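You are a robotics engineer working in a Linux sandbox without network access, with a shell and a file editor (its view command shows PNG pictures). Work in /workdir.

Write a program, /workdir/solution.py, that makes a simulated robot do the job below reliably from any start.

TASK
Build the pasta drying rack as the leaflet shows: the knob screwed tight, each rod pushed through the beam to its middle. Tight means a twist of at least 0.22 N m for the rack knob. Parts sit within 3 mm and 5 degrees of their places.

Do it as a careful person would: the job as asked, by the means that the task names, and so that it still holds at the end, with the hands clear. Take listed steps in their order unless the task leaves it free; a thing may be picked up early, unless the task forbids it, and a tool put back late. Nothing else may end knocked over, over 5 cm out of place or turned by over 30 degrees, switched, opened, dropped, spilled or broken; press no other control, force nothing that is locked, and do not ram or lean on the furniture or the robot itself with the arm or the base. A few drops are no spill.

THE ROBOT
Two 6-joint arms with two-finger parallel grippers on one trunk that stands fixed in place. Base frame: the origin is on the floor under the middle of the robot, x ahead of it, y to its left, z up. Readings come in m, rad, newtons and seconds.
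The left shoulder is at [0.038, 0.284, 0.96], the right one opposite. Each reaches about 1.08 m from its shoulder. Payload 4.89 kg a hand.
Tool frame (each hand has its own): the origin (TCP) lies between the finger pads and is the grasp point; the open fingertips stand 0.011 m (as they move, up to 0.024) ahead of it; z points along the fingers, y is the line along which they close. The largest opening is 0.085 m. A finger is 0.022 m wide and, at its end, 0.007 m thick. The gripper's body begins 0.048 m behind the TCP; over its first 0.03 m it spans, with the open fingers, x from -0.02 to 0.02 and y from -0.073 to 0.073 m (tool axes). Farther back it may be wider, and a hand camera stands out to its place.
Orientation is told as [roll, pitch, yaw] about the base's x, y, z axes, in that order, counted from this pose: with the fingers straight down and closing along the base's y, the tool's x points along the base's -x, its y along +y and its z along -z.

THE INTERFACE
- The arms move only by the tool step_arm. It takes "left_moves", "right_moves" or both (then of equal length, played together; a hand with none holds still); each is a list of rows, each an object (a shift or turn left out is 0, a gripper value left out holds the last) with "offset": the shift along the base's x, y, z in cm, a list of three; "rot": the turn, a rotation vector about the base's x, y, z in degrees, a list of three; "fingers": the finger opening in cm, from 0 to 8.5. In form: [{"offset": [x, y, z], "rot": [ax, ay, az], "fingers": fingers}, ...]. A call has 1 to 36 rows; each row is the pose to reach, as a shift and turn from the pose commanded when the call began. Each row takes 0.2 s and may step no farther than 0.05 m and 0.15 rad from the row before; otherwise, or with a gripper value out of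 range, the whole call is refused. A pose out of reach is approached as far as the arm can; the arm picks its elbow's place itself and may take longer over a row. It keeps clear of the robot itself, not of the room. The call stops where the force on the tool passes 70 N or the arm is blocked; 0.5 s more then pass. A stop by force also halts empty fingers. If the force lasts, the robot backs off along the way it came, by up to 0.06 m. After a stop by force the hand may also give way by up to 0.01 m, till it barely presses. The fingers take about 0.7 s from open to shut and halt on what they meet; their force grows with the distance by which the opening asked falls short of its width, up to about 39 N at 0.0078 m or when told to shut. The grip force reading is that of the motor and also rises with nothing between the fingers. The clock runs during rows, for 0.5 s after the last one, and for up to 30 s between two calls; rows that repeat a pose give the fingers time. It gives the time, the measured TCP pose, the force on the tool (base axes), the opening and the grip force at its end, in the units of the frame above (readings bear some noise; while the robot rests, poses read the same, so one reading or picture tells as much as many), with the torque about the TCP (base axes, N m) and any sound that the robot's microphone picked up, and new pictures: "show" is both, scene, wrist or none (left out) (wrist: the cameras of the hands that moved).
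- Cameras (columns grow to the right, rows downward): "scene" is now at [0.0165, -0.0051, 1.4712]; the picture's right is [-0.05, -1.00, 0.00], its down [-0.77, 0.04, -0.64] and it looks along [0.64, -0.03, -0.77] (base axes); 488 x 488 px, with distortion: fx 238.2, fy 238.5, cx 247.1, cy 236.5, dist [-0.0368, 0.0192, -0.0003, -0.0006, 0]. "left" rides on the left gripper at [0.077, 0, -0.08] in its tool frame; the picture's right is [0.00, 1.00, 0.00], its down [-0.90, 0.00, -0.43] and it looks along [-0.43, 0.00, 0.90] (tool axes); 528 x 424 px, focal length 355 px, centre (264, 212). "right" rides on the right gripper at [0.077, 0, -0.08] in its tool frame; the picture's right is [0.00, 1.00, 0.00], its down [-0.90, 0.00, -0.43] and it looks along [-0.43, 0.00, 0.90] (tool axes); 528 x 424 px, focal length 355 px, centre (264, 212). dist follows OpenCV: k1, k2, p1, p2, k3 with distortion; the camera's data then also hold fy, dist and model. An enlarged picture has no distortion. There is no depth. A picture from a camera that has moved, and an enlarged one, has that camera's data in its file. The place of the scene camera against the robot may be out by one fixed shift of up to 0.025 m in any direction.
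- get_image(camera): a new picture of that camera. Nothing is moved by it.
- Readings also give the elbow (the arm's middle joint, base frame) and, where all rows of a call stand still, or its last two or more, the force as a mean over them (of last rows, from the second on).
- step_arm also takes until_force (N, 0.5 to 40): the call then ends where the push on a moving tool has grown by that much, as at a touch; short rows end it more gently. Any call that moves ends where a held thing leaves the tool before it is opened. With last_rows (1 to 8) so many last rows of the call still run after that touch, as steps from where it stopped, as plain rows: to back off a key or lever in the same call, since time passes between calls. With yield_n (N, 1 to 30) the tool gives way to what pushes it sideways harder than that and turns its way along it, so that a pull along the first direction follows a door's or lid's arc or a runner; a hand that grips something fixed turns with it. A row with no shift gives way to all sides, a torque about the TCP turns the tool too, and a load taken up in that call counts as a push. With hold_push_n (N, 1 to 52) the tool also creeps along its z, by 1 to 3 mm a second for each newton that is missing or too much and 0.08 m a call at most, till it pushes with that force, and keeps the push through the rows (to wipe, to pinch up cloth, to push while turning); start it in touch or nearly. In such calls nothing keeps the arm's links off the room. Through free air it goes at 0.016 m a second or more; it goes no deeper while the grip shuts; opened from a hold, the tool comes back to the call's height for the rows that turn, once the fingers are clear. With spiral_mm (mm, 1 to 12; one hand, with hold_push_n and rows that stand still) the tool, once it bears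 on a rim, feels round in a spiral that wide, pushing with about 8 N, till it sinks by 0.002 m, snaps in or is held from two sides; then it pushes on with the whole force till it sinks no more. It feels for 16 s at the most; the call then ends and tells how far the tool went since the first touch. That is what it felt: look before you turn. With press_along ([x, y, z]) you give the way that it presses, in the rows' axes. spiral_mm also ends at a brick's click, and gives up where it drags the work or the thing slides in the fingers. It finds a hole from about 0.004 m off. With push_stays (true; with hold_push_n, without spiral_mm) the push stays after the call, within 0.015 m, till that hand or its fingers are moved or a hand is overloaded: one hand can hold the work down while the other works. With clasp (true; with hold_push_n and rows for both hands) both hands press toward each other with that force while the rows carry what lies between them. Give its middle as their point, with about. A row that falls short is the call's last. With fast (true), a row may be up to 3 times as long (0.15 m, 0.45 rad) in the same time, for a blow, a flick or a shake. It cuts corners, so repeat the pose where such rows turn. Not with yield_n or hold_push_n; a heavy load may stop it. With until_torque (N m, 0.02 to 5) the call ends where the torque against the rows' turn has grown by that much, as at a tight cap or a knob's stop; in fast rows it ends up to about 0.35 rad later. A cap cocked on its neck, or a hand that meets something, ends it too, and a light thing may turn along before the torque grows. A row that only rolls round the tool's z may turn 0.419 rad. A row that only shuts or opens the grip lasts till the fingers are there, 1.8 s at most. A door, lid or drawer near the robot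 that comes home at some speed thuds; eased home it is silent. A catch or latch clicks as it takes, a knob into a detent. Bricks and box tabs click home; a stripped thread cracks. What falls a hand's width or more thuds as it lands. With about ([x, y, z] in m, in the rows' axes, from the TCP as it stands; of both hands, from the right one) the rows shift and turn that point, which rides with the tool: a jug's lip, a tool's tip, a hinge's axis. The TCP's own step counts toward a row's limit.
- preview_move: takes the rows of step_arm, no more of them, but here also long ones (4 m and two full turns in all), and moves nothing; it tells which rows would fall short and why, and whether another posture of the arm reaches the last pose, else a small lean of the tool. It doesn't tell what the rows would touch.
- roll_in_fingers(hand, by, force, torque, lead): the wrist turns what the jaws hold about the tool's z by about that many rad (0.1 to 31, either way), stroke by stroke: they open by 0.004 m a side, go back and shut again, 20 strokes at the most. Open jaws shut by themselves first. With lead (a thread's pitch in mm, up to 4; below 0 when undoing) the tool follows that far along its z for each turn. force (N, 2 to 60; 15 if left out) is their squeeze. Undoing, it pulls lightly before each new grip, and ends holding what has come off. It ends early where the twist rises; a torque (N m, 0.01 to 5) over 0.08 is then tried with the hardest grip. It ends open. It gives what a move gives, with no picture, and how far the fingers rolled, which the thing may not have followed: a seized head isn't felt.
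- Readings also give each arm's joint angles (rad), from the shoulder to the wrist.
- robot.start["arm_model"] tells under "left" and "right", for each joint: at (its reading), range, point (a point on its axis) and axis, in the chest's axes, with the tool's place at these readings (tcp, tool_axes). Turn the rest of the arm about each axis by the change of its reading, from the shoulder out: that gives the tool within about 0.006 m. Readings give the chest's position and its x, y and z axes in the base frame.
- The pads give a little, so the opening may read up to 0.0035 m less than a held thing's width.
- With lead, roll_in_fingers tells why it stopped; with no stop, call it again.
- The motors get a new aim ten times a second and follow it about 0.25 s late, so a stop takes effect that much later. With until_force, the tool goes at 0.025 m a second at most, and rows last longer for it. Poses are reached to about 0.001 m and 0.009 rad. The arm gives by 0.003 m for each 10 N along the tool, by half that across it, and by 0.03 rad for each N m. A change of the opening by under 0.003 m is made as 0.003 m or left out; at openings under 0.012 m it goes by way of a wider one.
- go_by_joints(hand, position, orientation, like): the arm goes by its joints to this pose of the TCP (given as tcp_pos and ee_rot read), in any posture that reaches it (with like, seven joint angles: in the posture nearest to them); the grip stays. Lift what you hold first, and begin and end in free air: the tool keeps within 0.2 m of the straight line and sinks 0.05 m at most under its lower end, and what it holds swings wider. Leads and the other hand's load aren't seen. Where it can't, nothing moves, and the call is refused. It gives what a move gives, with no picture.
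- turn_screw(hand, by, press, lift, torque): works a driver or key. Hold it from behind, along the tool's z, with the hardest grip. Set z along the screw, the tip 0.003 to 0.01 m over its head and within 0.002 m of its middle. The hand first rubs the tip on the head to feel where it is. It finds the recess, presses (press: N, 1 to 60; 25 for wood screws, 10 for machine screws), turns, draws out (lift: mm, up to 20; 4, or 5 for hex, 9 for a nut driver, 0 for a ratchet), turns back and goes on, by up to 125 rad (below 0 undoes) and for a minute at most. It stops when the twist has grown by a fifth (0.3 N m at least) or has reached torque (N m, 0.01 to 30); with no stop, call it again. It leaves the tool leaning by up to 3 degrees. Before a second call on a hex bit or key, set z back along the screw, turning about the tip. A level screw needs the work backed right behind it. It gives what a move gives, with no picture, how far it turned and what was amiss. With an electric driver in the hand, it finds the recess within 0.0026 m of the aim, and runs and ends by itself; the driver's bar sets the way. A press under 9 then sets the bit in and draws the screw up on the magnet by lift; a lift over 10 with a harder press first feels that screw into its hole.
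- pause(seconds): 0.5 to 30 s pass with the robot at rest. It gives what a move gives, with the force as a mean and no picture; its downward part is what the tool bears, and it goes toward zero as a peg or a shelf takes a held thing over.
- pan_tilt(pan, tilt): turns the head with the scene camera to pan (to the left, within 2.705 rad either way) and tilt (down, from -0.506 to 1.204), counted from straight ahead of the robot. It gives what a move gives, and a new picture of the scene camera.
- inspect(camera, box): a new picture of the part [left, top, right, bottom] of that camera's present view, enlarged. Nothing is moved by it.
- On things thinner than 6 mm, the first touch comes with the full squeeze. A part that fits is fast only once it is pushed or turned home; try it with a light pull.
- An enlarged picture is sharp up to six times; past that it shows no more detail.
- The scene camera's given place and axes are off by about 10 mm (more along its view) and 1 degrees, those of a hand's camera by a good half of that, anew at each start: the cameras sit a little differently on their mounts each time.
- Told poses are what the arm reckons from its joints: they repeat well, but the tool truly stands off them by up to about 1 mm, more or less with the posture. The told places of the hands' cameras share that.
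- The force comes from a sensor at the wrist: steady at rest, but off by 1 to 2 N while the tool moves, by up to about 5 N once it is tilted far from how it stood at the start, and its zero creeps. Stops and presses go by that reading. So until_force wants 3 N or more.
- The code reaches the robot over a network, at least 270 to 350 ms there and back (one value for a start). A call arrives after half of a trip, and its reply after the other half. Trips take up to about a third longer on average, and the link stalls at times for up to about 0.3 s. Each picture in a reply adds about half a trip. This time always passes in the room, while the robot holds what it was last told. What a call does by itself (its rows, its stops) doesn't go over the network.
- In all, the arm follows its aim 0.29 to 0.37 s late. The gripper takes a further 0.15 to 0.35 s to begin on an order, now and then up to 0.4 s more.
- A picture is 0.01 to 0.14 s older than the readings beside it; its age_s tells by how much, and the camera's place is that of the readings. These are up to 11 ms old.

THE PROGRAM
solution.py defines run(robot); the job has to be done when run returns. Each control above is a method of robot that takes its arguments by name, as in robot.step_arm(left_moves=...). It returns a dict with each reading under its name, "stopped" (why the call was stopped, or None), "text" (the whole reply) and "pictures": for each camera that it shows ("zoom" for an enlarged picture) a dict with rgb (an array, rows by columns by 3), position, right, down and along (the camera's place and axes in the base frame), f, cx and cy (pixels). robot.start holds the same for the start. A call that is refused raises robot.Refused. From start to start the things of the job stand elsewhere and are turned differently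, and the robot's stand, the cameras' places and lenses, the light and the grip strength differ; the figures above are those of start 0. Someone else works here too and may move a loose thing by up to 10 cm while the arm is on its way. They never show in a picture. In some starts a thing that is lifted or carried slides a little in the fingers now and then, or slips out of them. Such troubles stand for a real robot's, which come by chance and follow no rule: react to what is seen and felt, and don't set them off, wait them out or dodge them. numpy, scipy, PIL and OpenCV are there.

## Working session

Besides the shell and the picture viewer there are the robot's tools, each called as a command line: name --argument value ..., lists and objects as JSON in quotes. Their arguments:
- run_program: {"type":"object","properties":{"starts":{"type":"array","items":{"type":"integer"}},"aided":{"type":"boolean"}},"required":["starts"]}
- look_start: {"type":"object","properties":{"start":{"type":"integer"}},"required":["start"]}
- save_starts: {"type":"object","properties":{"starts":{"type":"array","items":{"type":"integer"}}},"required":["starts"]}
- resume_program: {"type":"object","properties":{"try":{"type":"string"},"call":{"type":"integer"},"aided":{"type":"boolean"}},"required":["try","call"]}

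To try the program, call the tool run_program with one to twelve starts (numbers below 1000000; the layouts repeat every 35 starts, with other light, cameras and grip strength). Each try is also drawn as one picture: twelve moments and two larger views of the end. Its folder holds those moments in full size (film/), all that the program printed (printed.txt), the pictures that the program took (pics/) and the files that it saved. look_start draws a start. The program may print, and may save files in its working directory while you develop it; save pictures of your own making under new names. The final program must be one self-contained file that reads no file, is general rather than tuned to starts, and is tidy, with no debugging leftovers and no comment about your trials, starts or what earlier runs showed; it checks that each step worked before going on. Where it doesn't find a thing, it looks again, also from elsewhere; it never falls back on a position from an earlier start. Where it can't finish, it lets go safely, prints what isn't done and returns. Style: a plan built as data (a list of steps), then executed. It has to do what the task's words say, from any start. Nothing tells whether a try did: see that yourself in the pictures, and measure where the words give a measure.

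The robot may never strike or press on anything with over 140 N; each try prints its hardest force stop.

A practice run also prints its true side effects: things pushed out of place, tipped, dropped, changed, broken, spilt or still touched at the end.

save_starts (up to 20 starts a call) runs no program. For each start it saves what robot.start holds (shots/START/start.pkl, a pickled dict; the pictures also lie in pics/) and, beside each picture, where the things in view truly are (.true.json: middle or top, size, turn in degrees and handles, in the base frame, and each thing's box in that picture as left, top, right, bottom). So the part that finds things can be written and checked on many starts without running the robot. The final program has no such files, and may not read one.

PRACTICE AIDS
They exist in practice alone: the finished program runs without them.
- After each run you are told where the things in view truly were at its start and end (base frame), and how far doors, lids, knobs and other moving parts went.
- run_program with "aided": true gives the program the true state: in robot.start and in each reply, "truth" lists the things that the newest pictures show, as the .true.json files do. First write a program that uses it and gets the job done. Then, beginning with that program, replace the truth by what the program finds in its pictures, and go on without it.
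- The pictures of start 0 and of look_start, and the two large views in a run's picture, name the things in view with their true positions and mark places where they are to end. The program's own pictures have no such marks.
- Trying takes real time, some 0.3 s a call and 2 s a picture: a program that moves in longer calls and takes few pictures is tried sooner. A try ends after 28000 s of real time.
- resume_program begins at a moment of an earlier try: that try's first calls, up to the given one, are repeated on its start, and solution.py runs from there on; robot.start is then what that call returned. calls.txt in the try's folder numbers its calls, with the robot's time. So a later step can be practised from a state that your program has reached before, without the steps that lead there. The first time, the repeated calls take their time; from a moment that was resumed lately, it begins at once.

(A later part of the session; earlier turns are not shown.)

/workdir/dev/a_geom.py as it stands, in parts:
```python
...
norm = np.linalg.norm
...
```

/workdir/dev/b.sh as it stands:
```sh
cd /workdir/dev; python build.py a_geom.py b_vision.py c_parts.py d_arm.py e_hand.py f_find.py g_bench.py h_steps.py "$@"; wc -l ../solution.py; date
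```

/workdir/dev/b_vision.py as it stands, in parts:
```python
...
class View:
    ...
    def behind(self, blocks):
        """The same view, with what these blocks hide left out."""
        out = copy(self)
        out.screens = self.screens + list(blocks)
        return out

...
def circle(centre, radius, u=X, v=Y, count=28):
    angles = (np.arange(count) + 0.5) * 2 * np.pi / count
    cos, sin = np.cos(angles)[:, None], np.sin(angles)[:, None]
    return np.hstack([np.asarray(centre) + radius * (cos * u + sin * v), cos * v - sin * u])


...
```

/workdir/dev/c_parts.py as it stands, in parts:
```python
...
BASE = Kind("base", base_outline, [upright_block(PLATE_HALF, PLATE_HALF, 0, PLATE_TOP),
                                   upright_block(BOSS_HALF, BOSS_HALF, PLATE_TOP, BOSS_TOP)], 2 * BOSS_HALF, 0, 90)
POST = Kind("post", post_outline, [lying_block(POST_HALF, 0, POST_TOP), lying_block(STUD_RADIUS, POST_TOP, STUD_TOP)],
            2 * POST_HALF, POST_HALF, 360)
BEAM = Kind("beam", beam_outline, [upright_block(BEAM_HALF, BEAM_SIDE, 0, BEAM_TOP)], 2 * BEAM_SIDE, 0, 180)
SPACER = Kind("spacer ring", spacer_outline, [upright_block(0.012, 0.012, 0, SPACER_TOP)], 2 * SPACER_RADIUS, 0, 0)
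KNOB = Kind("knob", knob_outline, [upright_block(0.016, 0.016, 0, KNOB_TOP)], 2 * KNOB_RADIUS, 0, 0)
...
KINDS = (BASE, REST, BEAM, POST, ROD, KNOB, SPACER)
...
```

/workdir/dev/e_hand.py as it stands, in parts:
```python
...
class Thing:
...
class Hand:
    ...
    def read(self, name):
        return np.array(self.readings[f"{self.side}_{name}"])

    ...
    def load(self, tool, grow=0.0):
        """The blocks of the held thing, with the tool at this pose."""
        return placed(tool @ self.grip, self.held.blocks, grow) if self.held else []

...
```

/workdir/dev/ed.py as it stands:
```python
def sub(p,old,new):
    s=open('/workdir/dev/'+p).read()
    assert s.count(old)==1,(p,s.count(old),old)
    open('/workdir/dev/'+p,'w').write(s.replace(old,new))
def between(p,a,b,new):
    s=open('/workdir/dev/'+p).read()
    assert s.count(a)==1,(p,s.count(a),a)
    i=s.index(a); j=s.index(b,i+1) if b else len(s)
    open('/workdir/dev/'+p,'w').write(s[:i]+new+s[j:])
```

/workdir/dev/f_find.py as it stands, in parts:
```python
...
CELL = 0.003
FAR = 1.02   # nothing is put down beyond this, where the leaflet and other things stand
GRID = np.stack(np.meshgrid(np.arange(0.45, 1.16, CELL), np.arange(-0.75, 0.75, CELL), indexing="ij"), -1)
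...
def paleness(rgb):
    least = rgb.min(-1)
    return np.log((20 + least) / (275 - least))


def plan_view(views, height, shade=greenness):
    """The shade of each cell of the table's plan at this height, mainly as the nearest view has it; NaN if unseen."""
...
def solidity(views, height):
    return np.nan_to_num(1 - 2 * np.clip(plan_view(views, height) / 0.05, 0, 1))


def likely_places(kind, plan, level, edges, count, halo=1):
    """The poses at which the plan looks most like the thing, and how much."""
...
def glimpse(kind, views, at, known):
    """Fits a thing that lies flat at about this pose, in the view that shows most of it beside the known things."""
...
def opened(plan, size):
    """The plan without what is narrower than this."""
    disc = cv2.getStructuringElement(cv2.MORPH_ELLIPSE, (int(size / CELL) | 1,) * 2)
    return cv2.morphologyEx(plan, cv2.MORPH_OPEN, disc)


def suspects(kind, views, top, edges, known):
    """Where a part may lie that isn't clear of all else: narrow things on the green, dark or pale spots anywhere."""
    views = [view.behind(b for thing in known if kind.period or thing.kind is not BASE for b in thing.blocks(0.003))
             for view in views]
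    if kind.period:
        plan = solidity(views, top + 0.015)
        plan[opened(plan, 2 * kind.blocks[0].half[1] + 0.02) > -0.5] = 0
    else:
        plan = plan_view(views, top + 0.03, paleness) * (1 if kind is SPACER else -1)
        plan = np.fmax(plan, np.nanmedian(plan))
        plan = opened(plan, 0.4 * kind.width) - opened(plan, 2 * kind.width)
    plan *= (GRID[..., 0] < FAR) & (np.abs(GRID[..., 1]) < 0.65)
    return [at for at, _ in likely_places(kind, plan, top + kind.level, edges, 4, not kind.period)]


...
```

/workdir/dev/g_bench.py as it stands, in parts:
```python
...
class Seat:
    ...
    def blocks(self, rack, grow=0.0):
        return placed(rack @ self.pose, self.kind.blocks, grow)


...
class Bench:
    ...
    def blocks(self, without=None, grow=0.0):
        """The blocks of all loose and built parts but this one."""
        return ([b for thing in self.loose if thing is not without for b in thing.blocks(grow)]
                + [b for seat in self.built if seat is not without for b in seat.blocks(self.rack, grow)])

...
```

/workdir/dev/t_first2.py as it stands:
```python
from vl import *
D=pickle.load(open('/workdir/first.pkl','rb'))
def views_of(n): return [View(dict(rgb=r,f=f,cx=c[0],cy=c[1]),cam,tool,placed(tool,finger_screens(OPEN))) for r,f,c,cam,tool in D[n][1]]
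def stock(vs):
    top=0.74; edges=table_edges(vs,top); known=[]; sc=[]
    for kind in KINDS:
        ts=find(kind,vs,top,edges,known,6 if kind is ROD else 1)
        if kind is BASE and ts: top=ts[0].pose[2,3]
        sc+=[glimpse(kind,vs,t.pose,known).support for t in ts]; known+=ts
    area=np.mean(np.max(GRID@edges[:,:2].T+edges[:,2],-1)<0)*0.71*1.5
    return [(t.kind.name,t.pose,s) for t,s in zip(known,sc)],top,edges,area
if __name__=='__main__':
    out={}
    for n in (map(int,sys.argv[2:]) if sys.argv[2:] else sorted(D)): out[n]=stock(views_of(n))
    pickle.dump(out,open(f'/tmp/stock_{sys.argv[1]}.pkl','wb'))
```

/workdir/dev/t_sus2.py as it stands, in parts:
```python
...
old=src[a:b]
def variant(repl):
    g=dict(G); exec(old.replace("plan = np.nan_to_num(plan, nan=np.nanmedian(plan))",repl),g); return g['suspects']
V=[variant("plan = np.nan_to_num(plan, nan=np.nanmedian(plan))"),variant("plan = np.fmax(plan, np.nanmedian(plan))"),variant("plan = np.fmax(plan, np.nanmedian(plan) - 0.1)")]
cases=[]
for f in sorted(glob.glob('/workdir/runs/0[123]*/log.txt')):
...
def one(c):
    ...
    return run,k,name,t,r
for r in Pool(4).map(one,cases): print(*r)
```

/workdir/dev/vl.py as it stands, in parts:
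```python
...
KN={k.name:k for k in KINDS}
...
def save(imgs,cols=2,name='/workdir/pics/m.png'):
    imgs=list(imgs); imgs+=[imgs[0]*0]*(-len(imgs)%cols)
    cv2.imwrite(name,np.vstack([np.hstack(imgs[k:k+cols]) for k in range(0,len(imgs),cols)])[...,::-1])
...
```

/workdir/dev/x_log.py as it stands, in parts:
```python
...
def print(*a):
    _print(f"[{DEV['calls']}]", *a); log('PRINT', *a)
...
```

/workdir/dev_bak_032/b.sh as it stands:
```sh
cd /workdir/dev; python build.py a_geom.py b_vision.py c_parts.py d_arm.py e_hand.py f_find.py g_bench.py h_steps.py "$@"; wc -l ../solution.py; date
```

```bash
cd /workdir/dev; export OMP_NUM_THREADS=1 OPENBLAS_NUM_THREADS=1; diff <(cat ../dev_bak_032/{b_vision,f_find,g_bench}.py) <(cat b_vision.py f_find.py g_bench.py); cat > t_107.py <<'E'
from t_first2 import *
B=pickle.load(open('/tmp/stock_new.pkl','rb'))
print([(k,p[:3,3],round(float(s),2)) for k,p,s in B[107][0]])
vs=views_of(107); top,edges=B[107][1:3]; known=[Thing(KN[k],p) for k,p,s in B[107][0]]
for kind in KINDS:
    if not any(t.kind is kind for t in known):
        screens=[b for t in known for b in t.blocks(0.005)]
        plan=solidity([v.behind(screens) for v in vs], top+kind.level+kind.blocks[0].frame[2,3]+0.7*kind.blocks[0].half[2])
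        for at,l in likely_places(kind,plan,top+kind.level,edges,4): print(kind.name,at[:3,3],l,glimpse(kind,vs,at,known)[1:])
        print([s[:3,3] for s in suspects(kind,vs,top,edges,known)])
# do the suspects name the ring and the knob where the finder has them?
for n in (132,25,50,107,71,33,45,4,28,88,2,0,89,86):
    vs=views_of(n); L,top,edges,_=B[n]; r=[]
    for kind in (SPACER,KNOB):
        known=[Thing(KN[k],p) for k,p,s in L if k!=kind.name]; t=[p for k,p,s in L if k==kind.name]
        r.append(next((j for j,s in enumerate(suspects(kind,vs,top,edges,known)) if norm(s[:2,3]-t[0][:2,3])<0.021),'-') if t else None)
    print(n,r)
E
python t_107.py; cat /workdir/runs/031_start107/printed.txt
```

```text
134c134
<     """How sharply the colour changes across each edge sample, at these offsets from it."""
---
>     """How sharply the colour changes across each edge sample, at these offsets from it; glare flattens all changes."""
140c140,141
<     return change / (30 + profile.mean((1, 2))[:, None]) * 100
---
>     level = profile.mean((1, 2))[:, None]
>     return change / (30 + np.minimum(level, 60 + 3 * (255 - level))) * 100
241a243
>     """In glare, where green and blue run into the camera's limit, only red tells the table from what lies on it."""
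243c245,251
<     return np.clip((green - np.maximum(red, blue)) / (green + red + 10), -0.01, 0.06)
---
>     glare = np.clip((green - 230) / 20, 0, 1)
>     return np.clip((green - red - (1 - glare) * np.maximum(blue - red, 0)) / (green + red + 10), -0.01, 0.06)
> 
> 
> def paleness(rgb):
>     least = rgb.min(-1)
>     return np.log((20 + least) / (275 - least))
369c377
<         plan = plan_view(views, top + 0.03, lambda rgb: np.log(20 + rgb[..., 2]) * (1 if kind is SPACER else -1))
---
>         plan = plan_view(views, top + 0.03, paleness) * (1 if kind is SPACER else -1)
777c785
<     picks = []
---
>     costs, picks = costs + 30 * np.maximum(spots[:, 0, 3] - (FAR - 0.12), 0), []   # it may tumble on, out of reach
[('base', array([ 0.981, -0.129,  0.737]), 0.95), ('rod rest', array([ 0.838, -0.394,  0.737]), 0.78), ('post', array([0.754, 0.072, 0.749]), 0.93), ('rod', array([ 0.861, -0.397,  0.754]), 0.98), ('rod', array([ 0.821, -0.392,  0.754]), 1.0), ('rod', array([ 0.781, -0.388,  0.754]), 0.99), ('rod', array([ 0.9  , -0.401,  0.754]), 0.98), ('rod', array([ 0.94 , -0.405,  0.754]), 0.92), ('rod', array([ 0.741, -0.384,  0.754]), 0.97), ('knob', array([0.804, 0.181, 0.737]), 0.89), ('spacer ring', array([ 0.8  , -0.123,  0.737]), 0.9)]
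beam [ 1.113 -0.006  0.737] 0.5642616 (np.float32(0.32079035), np.float64(0.16181475945978963), 484)
beam [ 1.128 -0.105  0.737] 0.49576455 (np.float32(0.34904277), np.float64(0.10347277167030662), 406)
beam [1.128 0.    0.737] 0.4183476 (np.float32(0.271367), np.float64(0.2697724146511492), 494)
beam [0.855 0.123 0.737] 0.39981607 (np.float32(0.88885957), np.float64(0.8262581419346355), 487)
[array([0.87 , 0.123, 0.737]), array([0.876, 0.078, 0.737]), array([0.888, 0.18 , 0.737]), array([0.906, 0.027, 0.737])]
132 ['-', 0]
25 [0, 1]
50 ['-', '-']
107 ['-', '-']
71 ['-', '-']
33 [0, 1]
45 ['-', 1]
4 [0, 0]
28 [1, 0]
88 [0, 1]
2 ['-', 0]
0 [0, 1]
89 [0, 1]
86 ['-', 2]
The rack is built.
```

```bash
cd /workdir/dev; export OMP_NUM_THREADS=1 OPENBLAS_NUM_THREADS=1; cat > /tmp/e3.py <<'E'
s=open('/workdir/dev/t_sus2.py').read()
a=s.index("V=[variant("); b=s.index("cases=[]")
s=s[:a]+'''g=dict(G); exec(old.replace("paleness) * (1 if kind is SPACER else -1)","lambda rgb: np.log(20 + rgb[..., 2]) * (1 if kind is SPACER else -1))"),g)
V=[g['suspects'],suspects]
'''+s[b:].replace("for r in Pool(4).map(one,cases): print(*r)","for c in cases: print(*one(c),flush=True)")
open('/workdir/dev/t_sus3.py','w').write(s)
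E
python /tmp/e3.py; time python t_sus3.py
```

```text
025_start12 134 spacer ring [0.844 0.18  0.743] [0, 0]
025_start12 180 knob [0.754 0.093 0.788] [0, 0]
025_start12 214 knob [0.754 0.093 0.788] ['-', 3]
025_start12 236 knob [0.754 0.093 0.788] [0, 0]
025_start12 269 knob [0.754 0.093 0.788] ['-', '-']
025_start12 291 knob [0.754 0.093 0.788] [0, 0]
025_start12 328 knob [0.71  0.27  0.757] [0, 0]
025_start12 376 knob [0.736 0.35  0.752] [0, 0]
025_start3 74 knob [0.772 0.282 0.753] [1, 0]
025_start3 99 knob [0.739 0.27  0.756] [1, 1]
026_start2 190 spacer ring [0.877 0.165 0.764] [0, 0]
026_start2 217 spacer ring [0.877 0.165 0.764] [0, 0]
026_start2 244 spacer ring [0.877 0.165 0.764] [0, 0]
026_start2 267 spacer ring [0.877 0.165 0.764] [0, 0]
026_start2 294 spacer ring [0.877 0.165 0.764] [0, 0]
026_start2 318 spacer ring [0.877 0.165 0.764] [0, 0]
026_start2 345 spacer ring [0.877 0.165 0.764] [0, 0]
026_start4 212 knob [0.894 0.2   0.753] [0, 0]
026_start4 241 knob [0.709 0.359 0.757] [0, 0]
026_start5 63 knob [0.823 0.198 0.756] [1, 1]
026_start5 90 knob [0.8   0.243 0.755] [0, 0]
026_start5 205 spacer ring [0.702 0.348 0.743] [0, 0]
026_start9 208 knob [0.763 0.332 0.753] [0, 0]
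027_start70 72 knob [0.857 0.143 0.753] [1, 1]
027_start85 141 spacer ring [0.764 0.274 0.744] [0, 0]
027_start86 141 spacer ring [1.041 0.397 0.744] ['-', '-']
030_start1 54 spacer ring [0.744 0.209 0.75 ] [0, 0]
030_start1 98 spacer ring [0.744 0.209 0.75 ] [1, 0]
030_start1 111 spacer ring [0.744 0.209 0.75 ] [0, 0]
030_start1 145 spacer ring [0.744 0.209 0.75 ] [1, 0]
030_start1 160 spacer ring [0.744 0.209 0.75 ] [0, 0]
030_start1 196 spacer ring [0.744 0.209 0.75 ] [0, 0]
030_start4 81 spacer ring [0.741 0.177 0.753] [0, 0]
030_start4 106 spacer ring [0.735 0.175 0.744] [0, 0]
030_start6 54 spacer ring [0.681 0.361 0.752] [0, 0]
030_start6 103 spacer ring [0.709 0.36  0.75 ] [0, 0]
030_start6 134 spacer ring [0.709 0.36  0.75 ] ['-', '-']
030_start6 155 spacer ring [0.709 0.36  0.75 ] [0, 0]
030_start6 187 spacer ring [0.709 0.36  0.75 ] ['-', '-']
030_start7 52 spacer ring [0.795 0.25  0.752] [0, 0]
030_start7 100 spacer ring [0.768 0.271 0.752] [0, 0]
030_start7 125 spacer ring [0.768 0.299 0.744] [0, 0]
real	0m8.884s
user	0m8.454s
sys	0m0.570s
```

```bash
cd /workdir/dev; export OMP_NUM_THREADS=1 OPENBLAS_NUM_THREADS=1; cat > t_sus4.py <<'E'
from t_first2 import *
B=pickle.load(open('/tmp/stock_new.pkl','rb')); imgs=[]
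for n in (132,50,107,71,45,2,86,25):
    vs=views_of(n); L,top,edges,_=B[n]; kind=SPACER
    known=[Thing(KN[k],p) for k,p,s in L if k!=kind.name]; t=[p for k,p,s in L if k==kind.name][0]
    S=suspects(kind,vs,top,edges,known); print(n,t[:2,3],[s[:2,3] for s in S])
    views=[v.behind(b for th in known if th.kind is not BASE for b in th.blocks(0.003)) for v in vs]
    plan=plan_view(views,top+0.03,paleness); plan=np.fmax(plan,np.nanmedian(plan)); p2=opened(plan,0.4*kind.width)-opened(plan,2*kind.width)
    im=cv2.cvtColor(np.hstack([(plan*50+100).clip(0,255),(p2*200).clip(0,255)]).astype(np.uint8)[60:],cv2.COLOR_GRAY2RGB)
    for s,c in [(s,(255,0,0)) for s in S]+[(t,(0,255,0))]: cv2.circle(im,(500+int((s[1,3]+.75)/CELL),int((s[0,3]-.45)/CELL)-60),9,c)
    imgs.append(im)
save(imgs,1)
E
python t_sus4.py
```

```text
132 [0.862 0.31 ] [array([ 0.867, -0.054]), array([ 0.885, -0.09 ]), array([1.005, 0.51 ]), array([0.951, 0.135])]
50 [0.674 0.211] [array([ 0.846, -0.021]), array([ 0.846, -0.036]), array([ 0.798, -0.033]), array([ 0.936, -0.114])]
107 [ 0.8   -0.123] [array([0.984, 0.114]), array([ 1.008, -0.114]), array([ 1.008, -0.141]), array([ 0.963, -0.126])]
71 [0.763 0.23 ] [array([ 0.969, -0.039]), array([ 0.93 , -0.039]), array([ 0.945, -0.039]), array([ 0.912, -0.039])]
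45 [1.068 0.25 ] [array([ 0.966, -0.201]), array([ 0.966, -0.186]), array([ 0.966, -0.171]), array([0.963, 0.183])]
2 [ 0.801 -0.124] [array([ 0.969, -0.144]), array([1.011, 0.114]), array([ 0.966, -0.129]), array([ 1.002, -0.198])]
86 [1.038 0.398] [array([ 0.975, -0.582]), array([ 0.768, -0.015]), array([ 0.879, -0.381]), array([ 0.783, -0.015])]
25 [0.927 0.182] [array([0.915, 0.186]), array([ 1.008, -0.018]), array([1.008, 0.138]), array([ 0.99 , -0.081])]
```

View /workdir/pics/m.png

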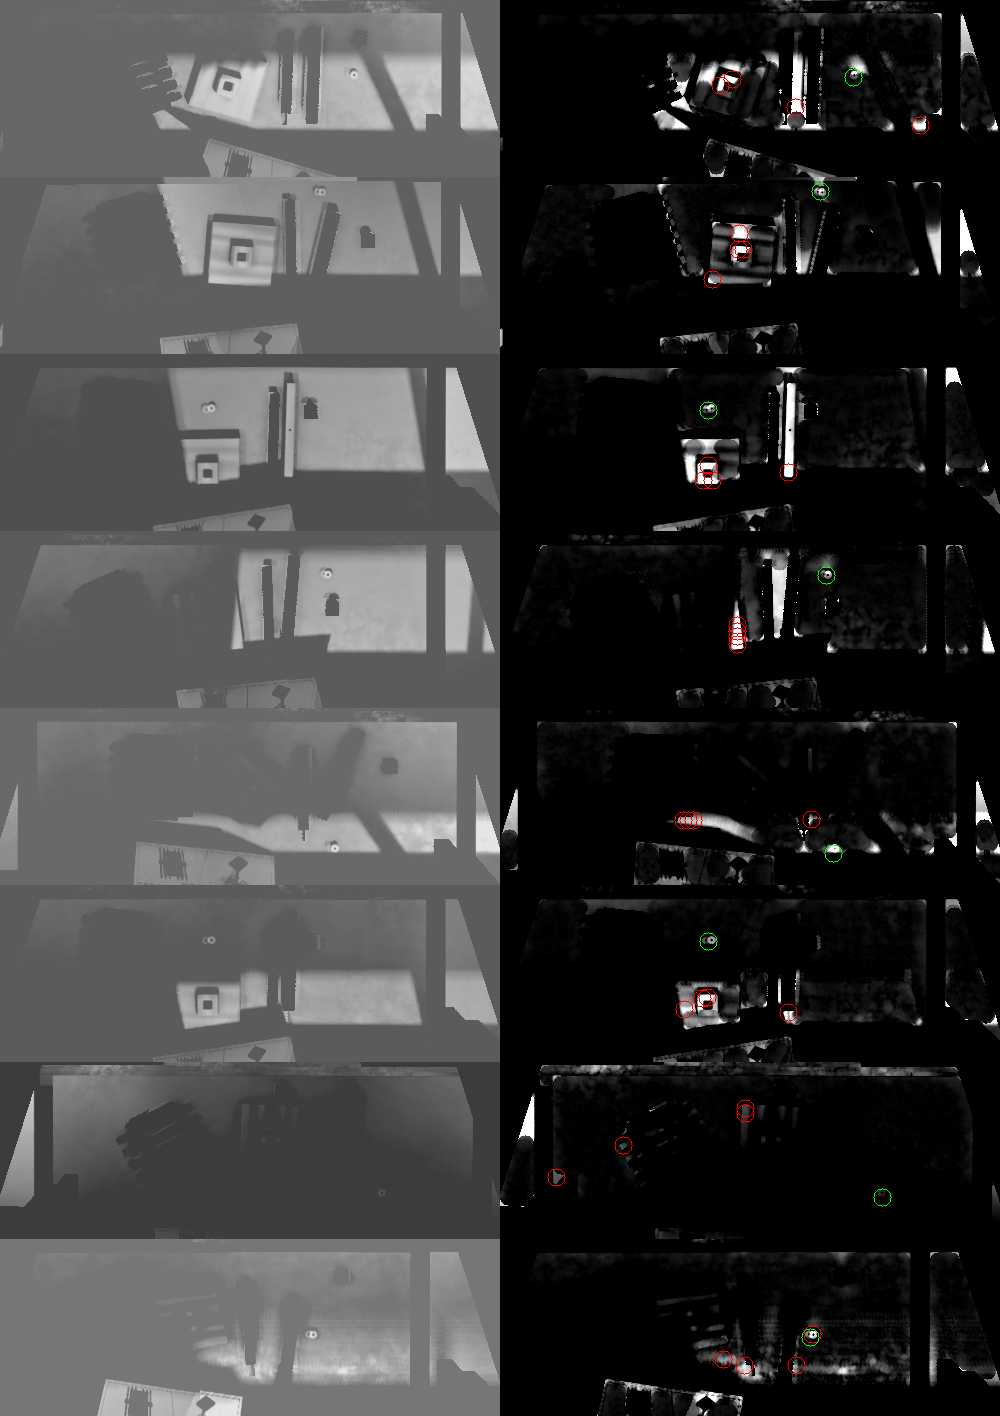

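```bash
cd /workdir/dev; export OMP_NUM_THREADS=1 OPENBLAS_NUM_THREADS=1; cat > t_sus5.py <<'E'
from t_first2 import *
src=open('/workdir/dev/t_sus3.py').read()
exec(src[:src.index('g=dict(G)')].replace('from vl import *',''))
def pale(k):
    def f(rgb):
        L=np.log((20+rgb)/(275-rgb)); return L.min(-1)-k*L.max(-1)
    return f
V=[]
for k in (0,0.5,0.7,0.85):
    g=dict(G); g['paleness']=pale(k); exec(old,g); V.append(g['suspects'])
exec(src[src.index('cases=[]'):src.index('for c in cases: print')])
for c in cases:
    if c[2]!='knob': print(*one(c),flush=True)
B=pickle.load(open('/tmp/stock_new.pkl','rb')); R=[]
for n in sorted(B):
    vs=views_of(n); L,top,edges,_=B[n]; kind=SPACER
    known=[Thing(KN[k],p) for k,p,s in L if k!=kind.name]; t=[p for k,p,s in L if k==kind.name][0]
    if t[0,3]>1.01: continue
    r=[next((j for j,s in enumerate(v(kind,vs,top,edges,known)) if norm(s[:2,3]-t[:2,3])<0.024),9) for v in V]; R.append(r)
    if max(r)>0: print(n,r)
R=np.array(R); print(len(R),(R==0).sum(0),(R<9).sum(0))
E
time python t_sus5.py
```

```text
Traceback (most recent call last):
  File "/workdir/dev/t_sus5.py", line 3, in <module>
    exec(src[:src.index('g=dict(G)')].replace('from vl import *',''))
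    ~~~~^^^^^^^^^^^^^^^^^^^^^^^^^^^^^^^^^^^^^^^^^^^^^^^^^^^^^^^^^^^^^
  File "<string>", line 8
IndentationError: expected an indented block after function definition on line 7

real	0m0.387s
user	0m0.297s
sys	0m0.089s
```

```bash
cd /workdir/dev; export OMP_NUM_THREADS=1 OPENBLAS_NUM_THREADS=1; sed -i "s/src.index('g=dict(G)')/src.index('def variant')/; s/^src=open('\/workdir\/dev\/t_sus3.py').read()/src=src3=open('\/workdir\/dev\/t_sus3.py').read()/; s/^exec(src\[src.index('cases=\[\]'):src.index('for c in cases: print')\])/exec(src3[src3.index('cases=[]'):src3.index('for c in cases: print')])/" t_sus5.py; time python t_sus5.py
```

```text
025_start12 134 spacer ring [0.844 0.18  0.743] [0, 0, 0, 0]
026_start2 190 spacer ring [0.877 0.165 0.764] [0, 0, 0, 0]
026_start2 217 spacer ring [0.877 0.165 0.764] [0, 0, 0, 0]
026_start2 244 spacer ring [0.877 0.165 0.764] [0, 0, 0, 0]
026_start2 267 spacer ring [0.877 0.165 0.764] [0, 0, 0, 0]
026_start2 294 spacer ring [0.877 0.165 0.764] [0, 0, 0, 0]
026_start2 318 spacer ring [0.877 0.165 0.764] [0, 0, 0, 0]
026_start2 345 spacer ring [0.877 0.165 0.764] [0, 0, 0, 0]
026_start5 205 spacer ring [0.702 0.348 0.743] [0, 0, 0, 0]
027_start85 141 spacer ring [0.764 0.274 0.744] [0, 0, 0, 0]
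027_start86 141 spacer ring [1.041 0.397 0.744] ['-', '-', '-', '-']
030_start1 54 spacer ring [0.744 0.209 0.75 ] [0, 0, 0, 0]
030_start1 98 spacer ring [0.744 0.209 0.75 ] [0, 0, 0, 0]
030_start1 111 spacer ring [0.744 0.209 0.75 ] [0, 0, 0, 0]
030_start1 145 spacer ring [0.744 0.209 0.75 ] [0, 0, 0, 0]
030_start1 160 spacer ring [0.744 0.209 0.75 ] [0, 0, 0, 0]
030_start1 196 spacer ring [0.744 0.209 0.75 ] [0, 0, 0, 0]
030_start4 81 spacer ring [0.741 0.177 0.753] [0, 0, 0, 0]
030_start4 106 spacer ring [0.735 0.175 0.744] [0, 0, 0, 0]
030_start6 54 spacer ring [0.681 0.361 0.752] [0, 0, 0, 0]
030_start6 103 spacer ring [0.709 0.36  0.75 ] [0, 0, 0, 0]
030_start6 134 spacer ring [0.709 0.36  0.75 ] ['-', '-', '-', '-']
030_start6 155 spacer ring [0.709 0.36  0.75 ] [0, 0, 0, 0]
030_start6 187 spacer ring [0.709 0.36  0.75 ] ['-', '-', '-', '-']
030_start7 52 spacer ring [0.795 0.25  0.752] [0, 0, 0, 0]
030_start7 100 spacer ring [0.768 0.271 0.752] [0, 0, 0, 0]
030_start7 125 spacer ring [0.768 0.299 0.744] [0, 0, 0, 0]
2 [9, 9, 1, 0]
26 [0, 0, 0, 1]
28 [1, 0, 0, 0]
50 [9, 2, 9, 1]
54 [0, 0, 2, 9]
71 [9, 9, 9, 9]
73 [0, 0, 2, 9]
76 [1, 1, 1, 0]
107 [9, 9, 0, 0]
117 [1, 0, 0, 0]
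132 [9, 9, 9, 1]
66 [58 60 59 60] [61 62 63 63]
real	0m40.167s
user	0m40.013s
sys	0m0.736s
```

```bash
cd /workdir/dev; export OMP_NUM_THREADS=1 OPENBLAS_NUM_THREADS=1; sed -i 's/for k in (0,0.5,0.7,0.85)/for k in (0.75,0.8)/' t_sus5.py; python t_sus5.py | grep -v "\[0, 0\]"; cat > /tmp/e4.py <<'E'
import sys; sys.path.insert(0,'/workdir/dev')
from ed import *
sub('f_find.py','''def paleness(rgb):
    least = rgb.min(-1)
    return np.log((20 + least) / (275 - least))
''','''def darkness(rgb):
    least = rgb.min(-1)
    return np.log((275 - least) / (20 + least))


def whiteness(rgb):
    """Lack of colour counts for more than brightness, which a streak of sunlight has too."""
    return 0.8 * darkness(rgb.max(-1, keepdims=True)) - darkness(rgb)
''')
sub('f_find.py','''paleness) * (1 if kind is SPACER else -1)''','''whiteness if kind is SPACER else darkness)''')
sub('f_find.py','''dark or pale spots''','''dark or white spots''')
E
python /tmp/e4.py; python t_107.py | tail -14; python lint.py; sh b.sh; time python dry.py 0 1 2
```

```text
027_start86 141 spacer ring [1.041 0.397 0.744] ['-', '-']
030_start6 134 spacer ring [0.709 0.36  0.75 ] ['-', '-']
030_start6 187 spacer ring [0.709 0.36  0.75 ] ['-', '-']
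2 [1, 1]
50 [2, 1]
54 [9, 9]
71 [9, 9]
73 [9, 9]
132 [2, 1]
66 [60 60] [63 63]
132 [1, 0]
25 [0, 1]
50 [1, '-']
107 [0, '-']
71 ['-', '-']
33 [0, 1]
45 ['-', 1]
4 [0, 0]
28 [0, 0]
88 [0, 1]
2 [1, 0]
0 [0, 1]
89 [0, 1]
86 ['-', 2]
unused run
unused arg base_outline eye
unused arg rest_outline eye
lines 2146 >120: 0 >130: 0
2158 ../solution.py
0 t830 pics90 cpu6 elbow0.51 site (0.76 0.06 -45) beam:l0>(0.83 0.30 0) post:l0>(0.97 0.39 165) knob:l0>(0.92 0.21 0) base:l0>(0.76 0.06 -45) r32 r33 r32 r33 r32 r33 r32 r33 r35 r33 r33!24 r33
1 t883 pics93 cpu9 elbow0.34 site (0.80 0.11 -55) beam:l0>(0.86 0.33 0) post:l0>(0.71 -0.27 89) knob:l0>(0.86 0.42 0) spac:l0>(0.77 0.42 0) base:r14>(0.81 0.10 35) r32 r33 r32 r33 r32 r33 r32 r33 r35 r33 r35
2 t900 pics90 cpu9 elbow0.43 site (0.82 0.15 -45) beam:l0>(0.89 0.33 -29) post:l0>(0.99 0.36 150) knob:l0>(0.74 -0.12 0) base:r27>(0.82 0.15 45) r32 r33 r32 r33 r32 r33 r32 r33 r35 r33 r35 r33
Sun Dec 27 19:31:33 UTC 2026
real	0m25.331s
user	0m25.176s
sys	0m0.148s
```

```bash
cd /workdir/dev; export OMP_NUM_THREADS=1 OPENBLAS_NUM_THREADS=1; cat > /tmp/e5.py <<'E'
import sys; sys.path.insert(0,'/workdir/dev')
from ed import *
between('f_find.py','def darkness(rgb):','def plan_view','')
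between('f_find.py','def suspects(','ATTITUDES =','''def spots(views, height, shade, width):
    """How far patches of about this width stand out in the plan by a shade of the colours, with glare spread out."""
    plan = plan_view(views, height, lambda rgb: shade(np.log((20 + rgb) / (275 - rgb))))
    plan = np.fmax(plan, np.nanmedian(plan))
    return opened(plan, 0.4 * width) - opened(plan, 2 * width)


# The knob is dark and reddish, the spacer bright and without colour. Colour holds in sunlight, brightness under a cast.
SHADES = {KNOB: [lambda c: -c.min(-1), lambda c: c[..., 0] - c[..., 1]],
          SPACER: [lambda c: c.min(-1), lambda c: c.min(-1) - 0.85 * c.max(-1)]}


def suspects(kind, views, top, edges, known):
    """Where a part may lie that isn't clear of all else: narrow things on the green, spots of its colour anywhere."""
    views = [view.behind(b for thing in known if kind.period or thing.kind is not BASE for b in thing.blocks(0.003))
             for view in views]
    if kind in SHADES:
        plans = [spots(views, top + 0.03, shade, kind.width) for shade in SHADES[kind]]
    else:
        plan = solidity(views, top + 0.015)
        plans = [plan * (opened(plan, 2 * kind.blocks[0].half[1] + 0.02) <= -0.5)]
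    near = (GRID[..., 0] < FAR) & (np.abs(GRID[..., 1]) < 0.65)
    ranks = zip(*(likely_places(kind, plan * near, top + kind.level, edges, 4, kind in SHADES) for plan in plans))
    return [at for rank in ranks for at, _ in rank]


''')
E
python /tmp/e5.py; grep -n "spots\b" g_bench.py h_steps.py | head -5; grep -n "^KINDS\|Kind(" c_parts.py; sed -n 10,24p f_find.py
```

```text
g_bench.py:307:def free_spots(bench, kind, without, near):
g_bench.py:311:    spots = shift(0.8, 0, bench.top + kind.level) @ grid @ pose(-middle)
g_bench.py:312:    ends = carried(spots, fill(kind.blocks, 1.0))
g_bench.py:314:    spots, inside = spots[inside > 0.025], inside[inside > 0.025]
g_bench.py:316:    apart = clearance(carried(spots, fill(kind.blocks, 0.03)), bench.blocks(without) + site)
122:BASE = Kind("base", base_outline, [upright_block(PLATE_HALF, PLATE_HALF, 0, PLATE_TOP),
124:POST = Kind("post", post_outline, [lying_block(POST_HALF, 0, POST_TOP), lying_block(STUD_RADIUS, POST_TOP, STUD_TOP)],
126:BEAM = Kind("beam", beam_outline, [upright_block(BEAM_HALF, BEAM_SIDE, 0, BEAM_TOP)], 2 * BEAM_SIDE, 0, 180)
127:SPACER = Kind("spacer ring", spacer_outline, [upright_block(0.012, 0.012, 0, SPACER_TOP)], 2 * SPACER_RADIUS, 0, 0)
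128:KNOB = Kind("knob", knob_outline, [upright_block(0.016, 0.016, 0, KNOB_TOP)], 2 * KNOB_RADIUS, 0, 0)
129:ROD = Kind("rod", rod_outline, [lying_block(ROD_RADIUS, -ROD_HALF, ROD_HALF)], 2 * ROD_RADIUS, ROD_RADIUS, 180)
130:REST = Kind("rod rest", rest_outline,
133:KINDS = (BASE, REST, BEAM, POST, ROD, KNOB, SPACER)
def corners(blocks):
    return fill(blocks, 1.0)[:, :3]


def greenness(rgb):
    """In glare, where green and blue run into the camera's limit, only red tells the table from what lies on it."""
    red, green, blue = np.moveaxis(rgb, -1, 0)
    glare = np.clip((green - 230) / 20, 0, 1)
    return np.clip((green - red - (1 - glare) * np.maximum(blue - red, 0)) / (green + red + 10), -0.01, 0.06)


def plan_view(views, height, shade=greenness):
    """The shade of each cell of the table's plan at this height, mainly as the nearest view has it; NaN if unseen."""
    points = np.dstack([GRID, np.full(GRID.shape[:2], height)])
    total, weights = np.zeros((2, *GRID.shape[:2]))
```

```bash
cd /workdir/dev; export OMP_NUM_THREADS=1 OPENBLAS_NUM_THREADS=1; sed -i 's/^def spots(views/def blobs(views/; s/plans = \[spots(views/plans = [blobs(views/' f_find.py; cat > t_sus6.py <<'E'
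from t_first2 import *
s3=open('/workdir/dev/t_sus3.py').read()
import re
o=open('/workdir/dev_bak_032/f_find.py').read(); g=dict(G); exec(o[o.index('def suspects'):o.index('ATTITUDES =')],g)
V=[g['suspects'],suspects]
exec(s3[s3.index('cases=[]'):s3.index('for c in cases: print')])
for c in cases:
    r=one(c)
    if r[-1]!=[0,0]: print(*r,flush=True)
B=pickle.load(open('/tmp/stock_new.pkl','rb'))
for kind in (SPACER,KNOB,BEAM,POST):
  R=[]
  for n in sorted(B)[::1 if kind in SHADES else 12]:
    vs=views_of(n); L,top,edges,_=B[n]
    known=[Thing(KN[k],p) for k,p,s in L if k!=kind.name]; t=[p for k,p,s in L if k==kind.name]
    if not t or t[0][0,3]>1.01: continue
    mid=lambda p:(p@kind.blocks[0].frame)[:2,3]
    r=[next((j for j,s in enumerate(v(kind,vs,top,edges,known)) if norm(mid(s)-mid(t[0]))<0.024),9) for v in V]; R.append(r)
    if r[1]>1: print(kind.name,n,r)
  R=np.array(R); print(kind.name,len(R),(R==0).sum(0),(R<9).sum(0))
E
time python t_sus6.py; python lint.py; sh b.sh; python dry.py 3
```

```text
025_start12 214 knob [0.754 0.093 0.788] ['-', 6]
025_start12 269 knob [0.754 0.093 0.788] ['-', '-']
025_start3 74 knob [0.772 0.282 0.753] [1, 0]
025_start3 99 knob [0.739 0.27  0.756] [1, 1]
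026_start5 63 knob [0.823 0.198 0.756] [1, 1]
027_start70 72 knob [0.857 0.143 0.753] [1, 1]
027_start86 141 spacer ring [1.041 0.397 0.744] ['-', '-']
030_start1 98 spacer ring [0.744 0.209 0.75 ] [1, 0]
030_start1 145 spacer ring [0.744 0.209 0.75 ] [1, 0]
030_start6 134 spacer ring [0.709 0.36  0.75 ] ['-', '-']
030_start6 187 spacer ring [0.709 0.36  0.75 ] ['-', '-']
spacer ring 50 [9, 3]
spacer ring 71 [9, 9]
spacer ring 132 [9, 3]
spacer ring 66 [57 58] [60 65]
knob 76 [16 30] [73 76]
beam 7 [7 7] [7 7]
post 7 [7 7] [7 7]
unused run
unused arg base_outline eye
unused arg rest_outline eye
lines 2159 >120: 0 >130: 0
2159 ../solution.py
3 t858 pics87 cpu7 elbow0.60 site (0.76 0.06 -45) post:l0>(0.97 0.13 135) knob:l0>(0.71 0.30 0) base:r0>(0.76 0.06 45) r32 r33 r32 r33 r32 r33 r32 r33 r35 r33 r35 r33
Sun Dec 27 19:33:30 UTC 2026
real	1m0.214s
user	0m59.830s
sys	0m1.245s
```

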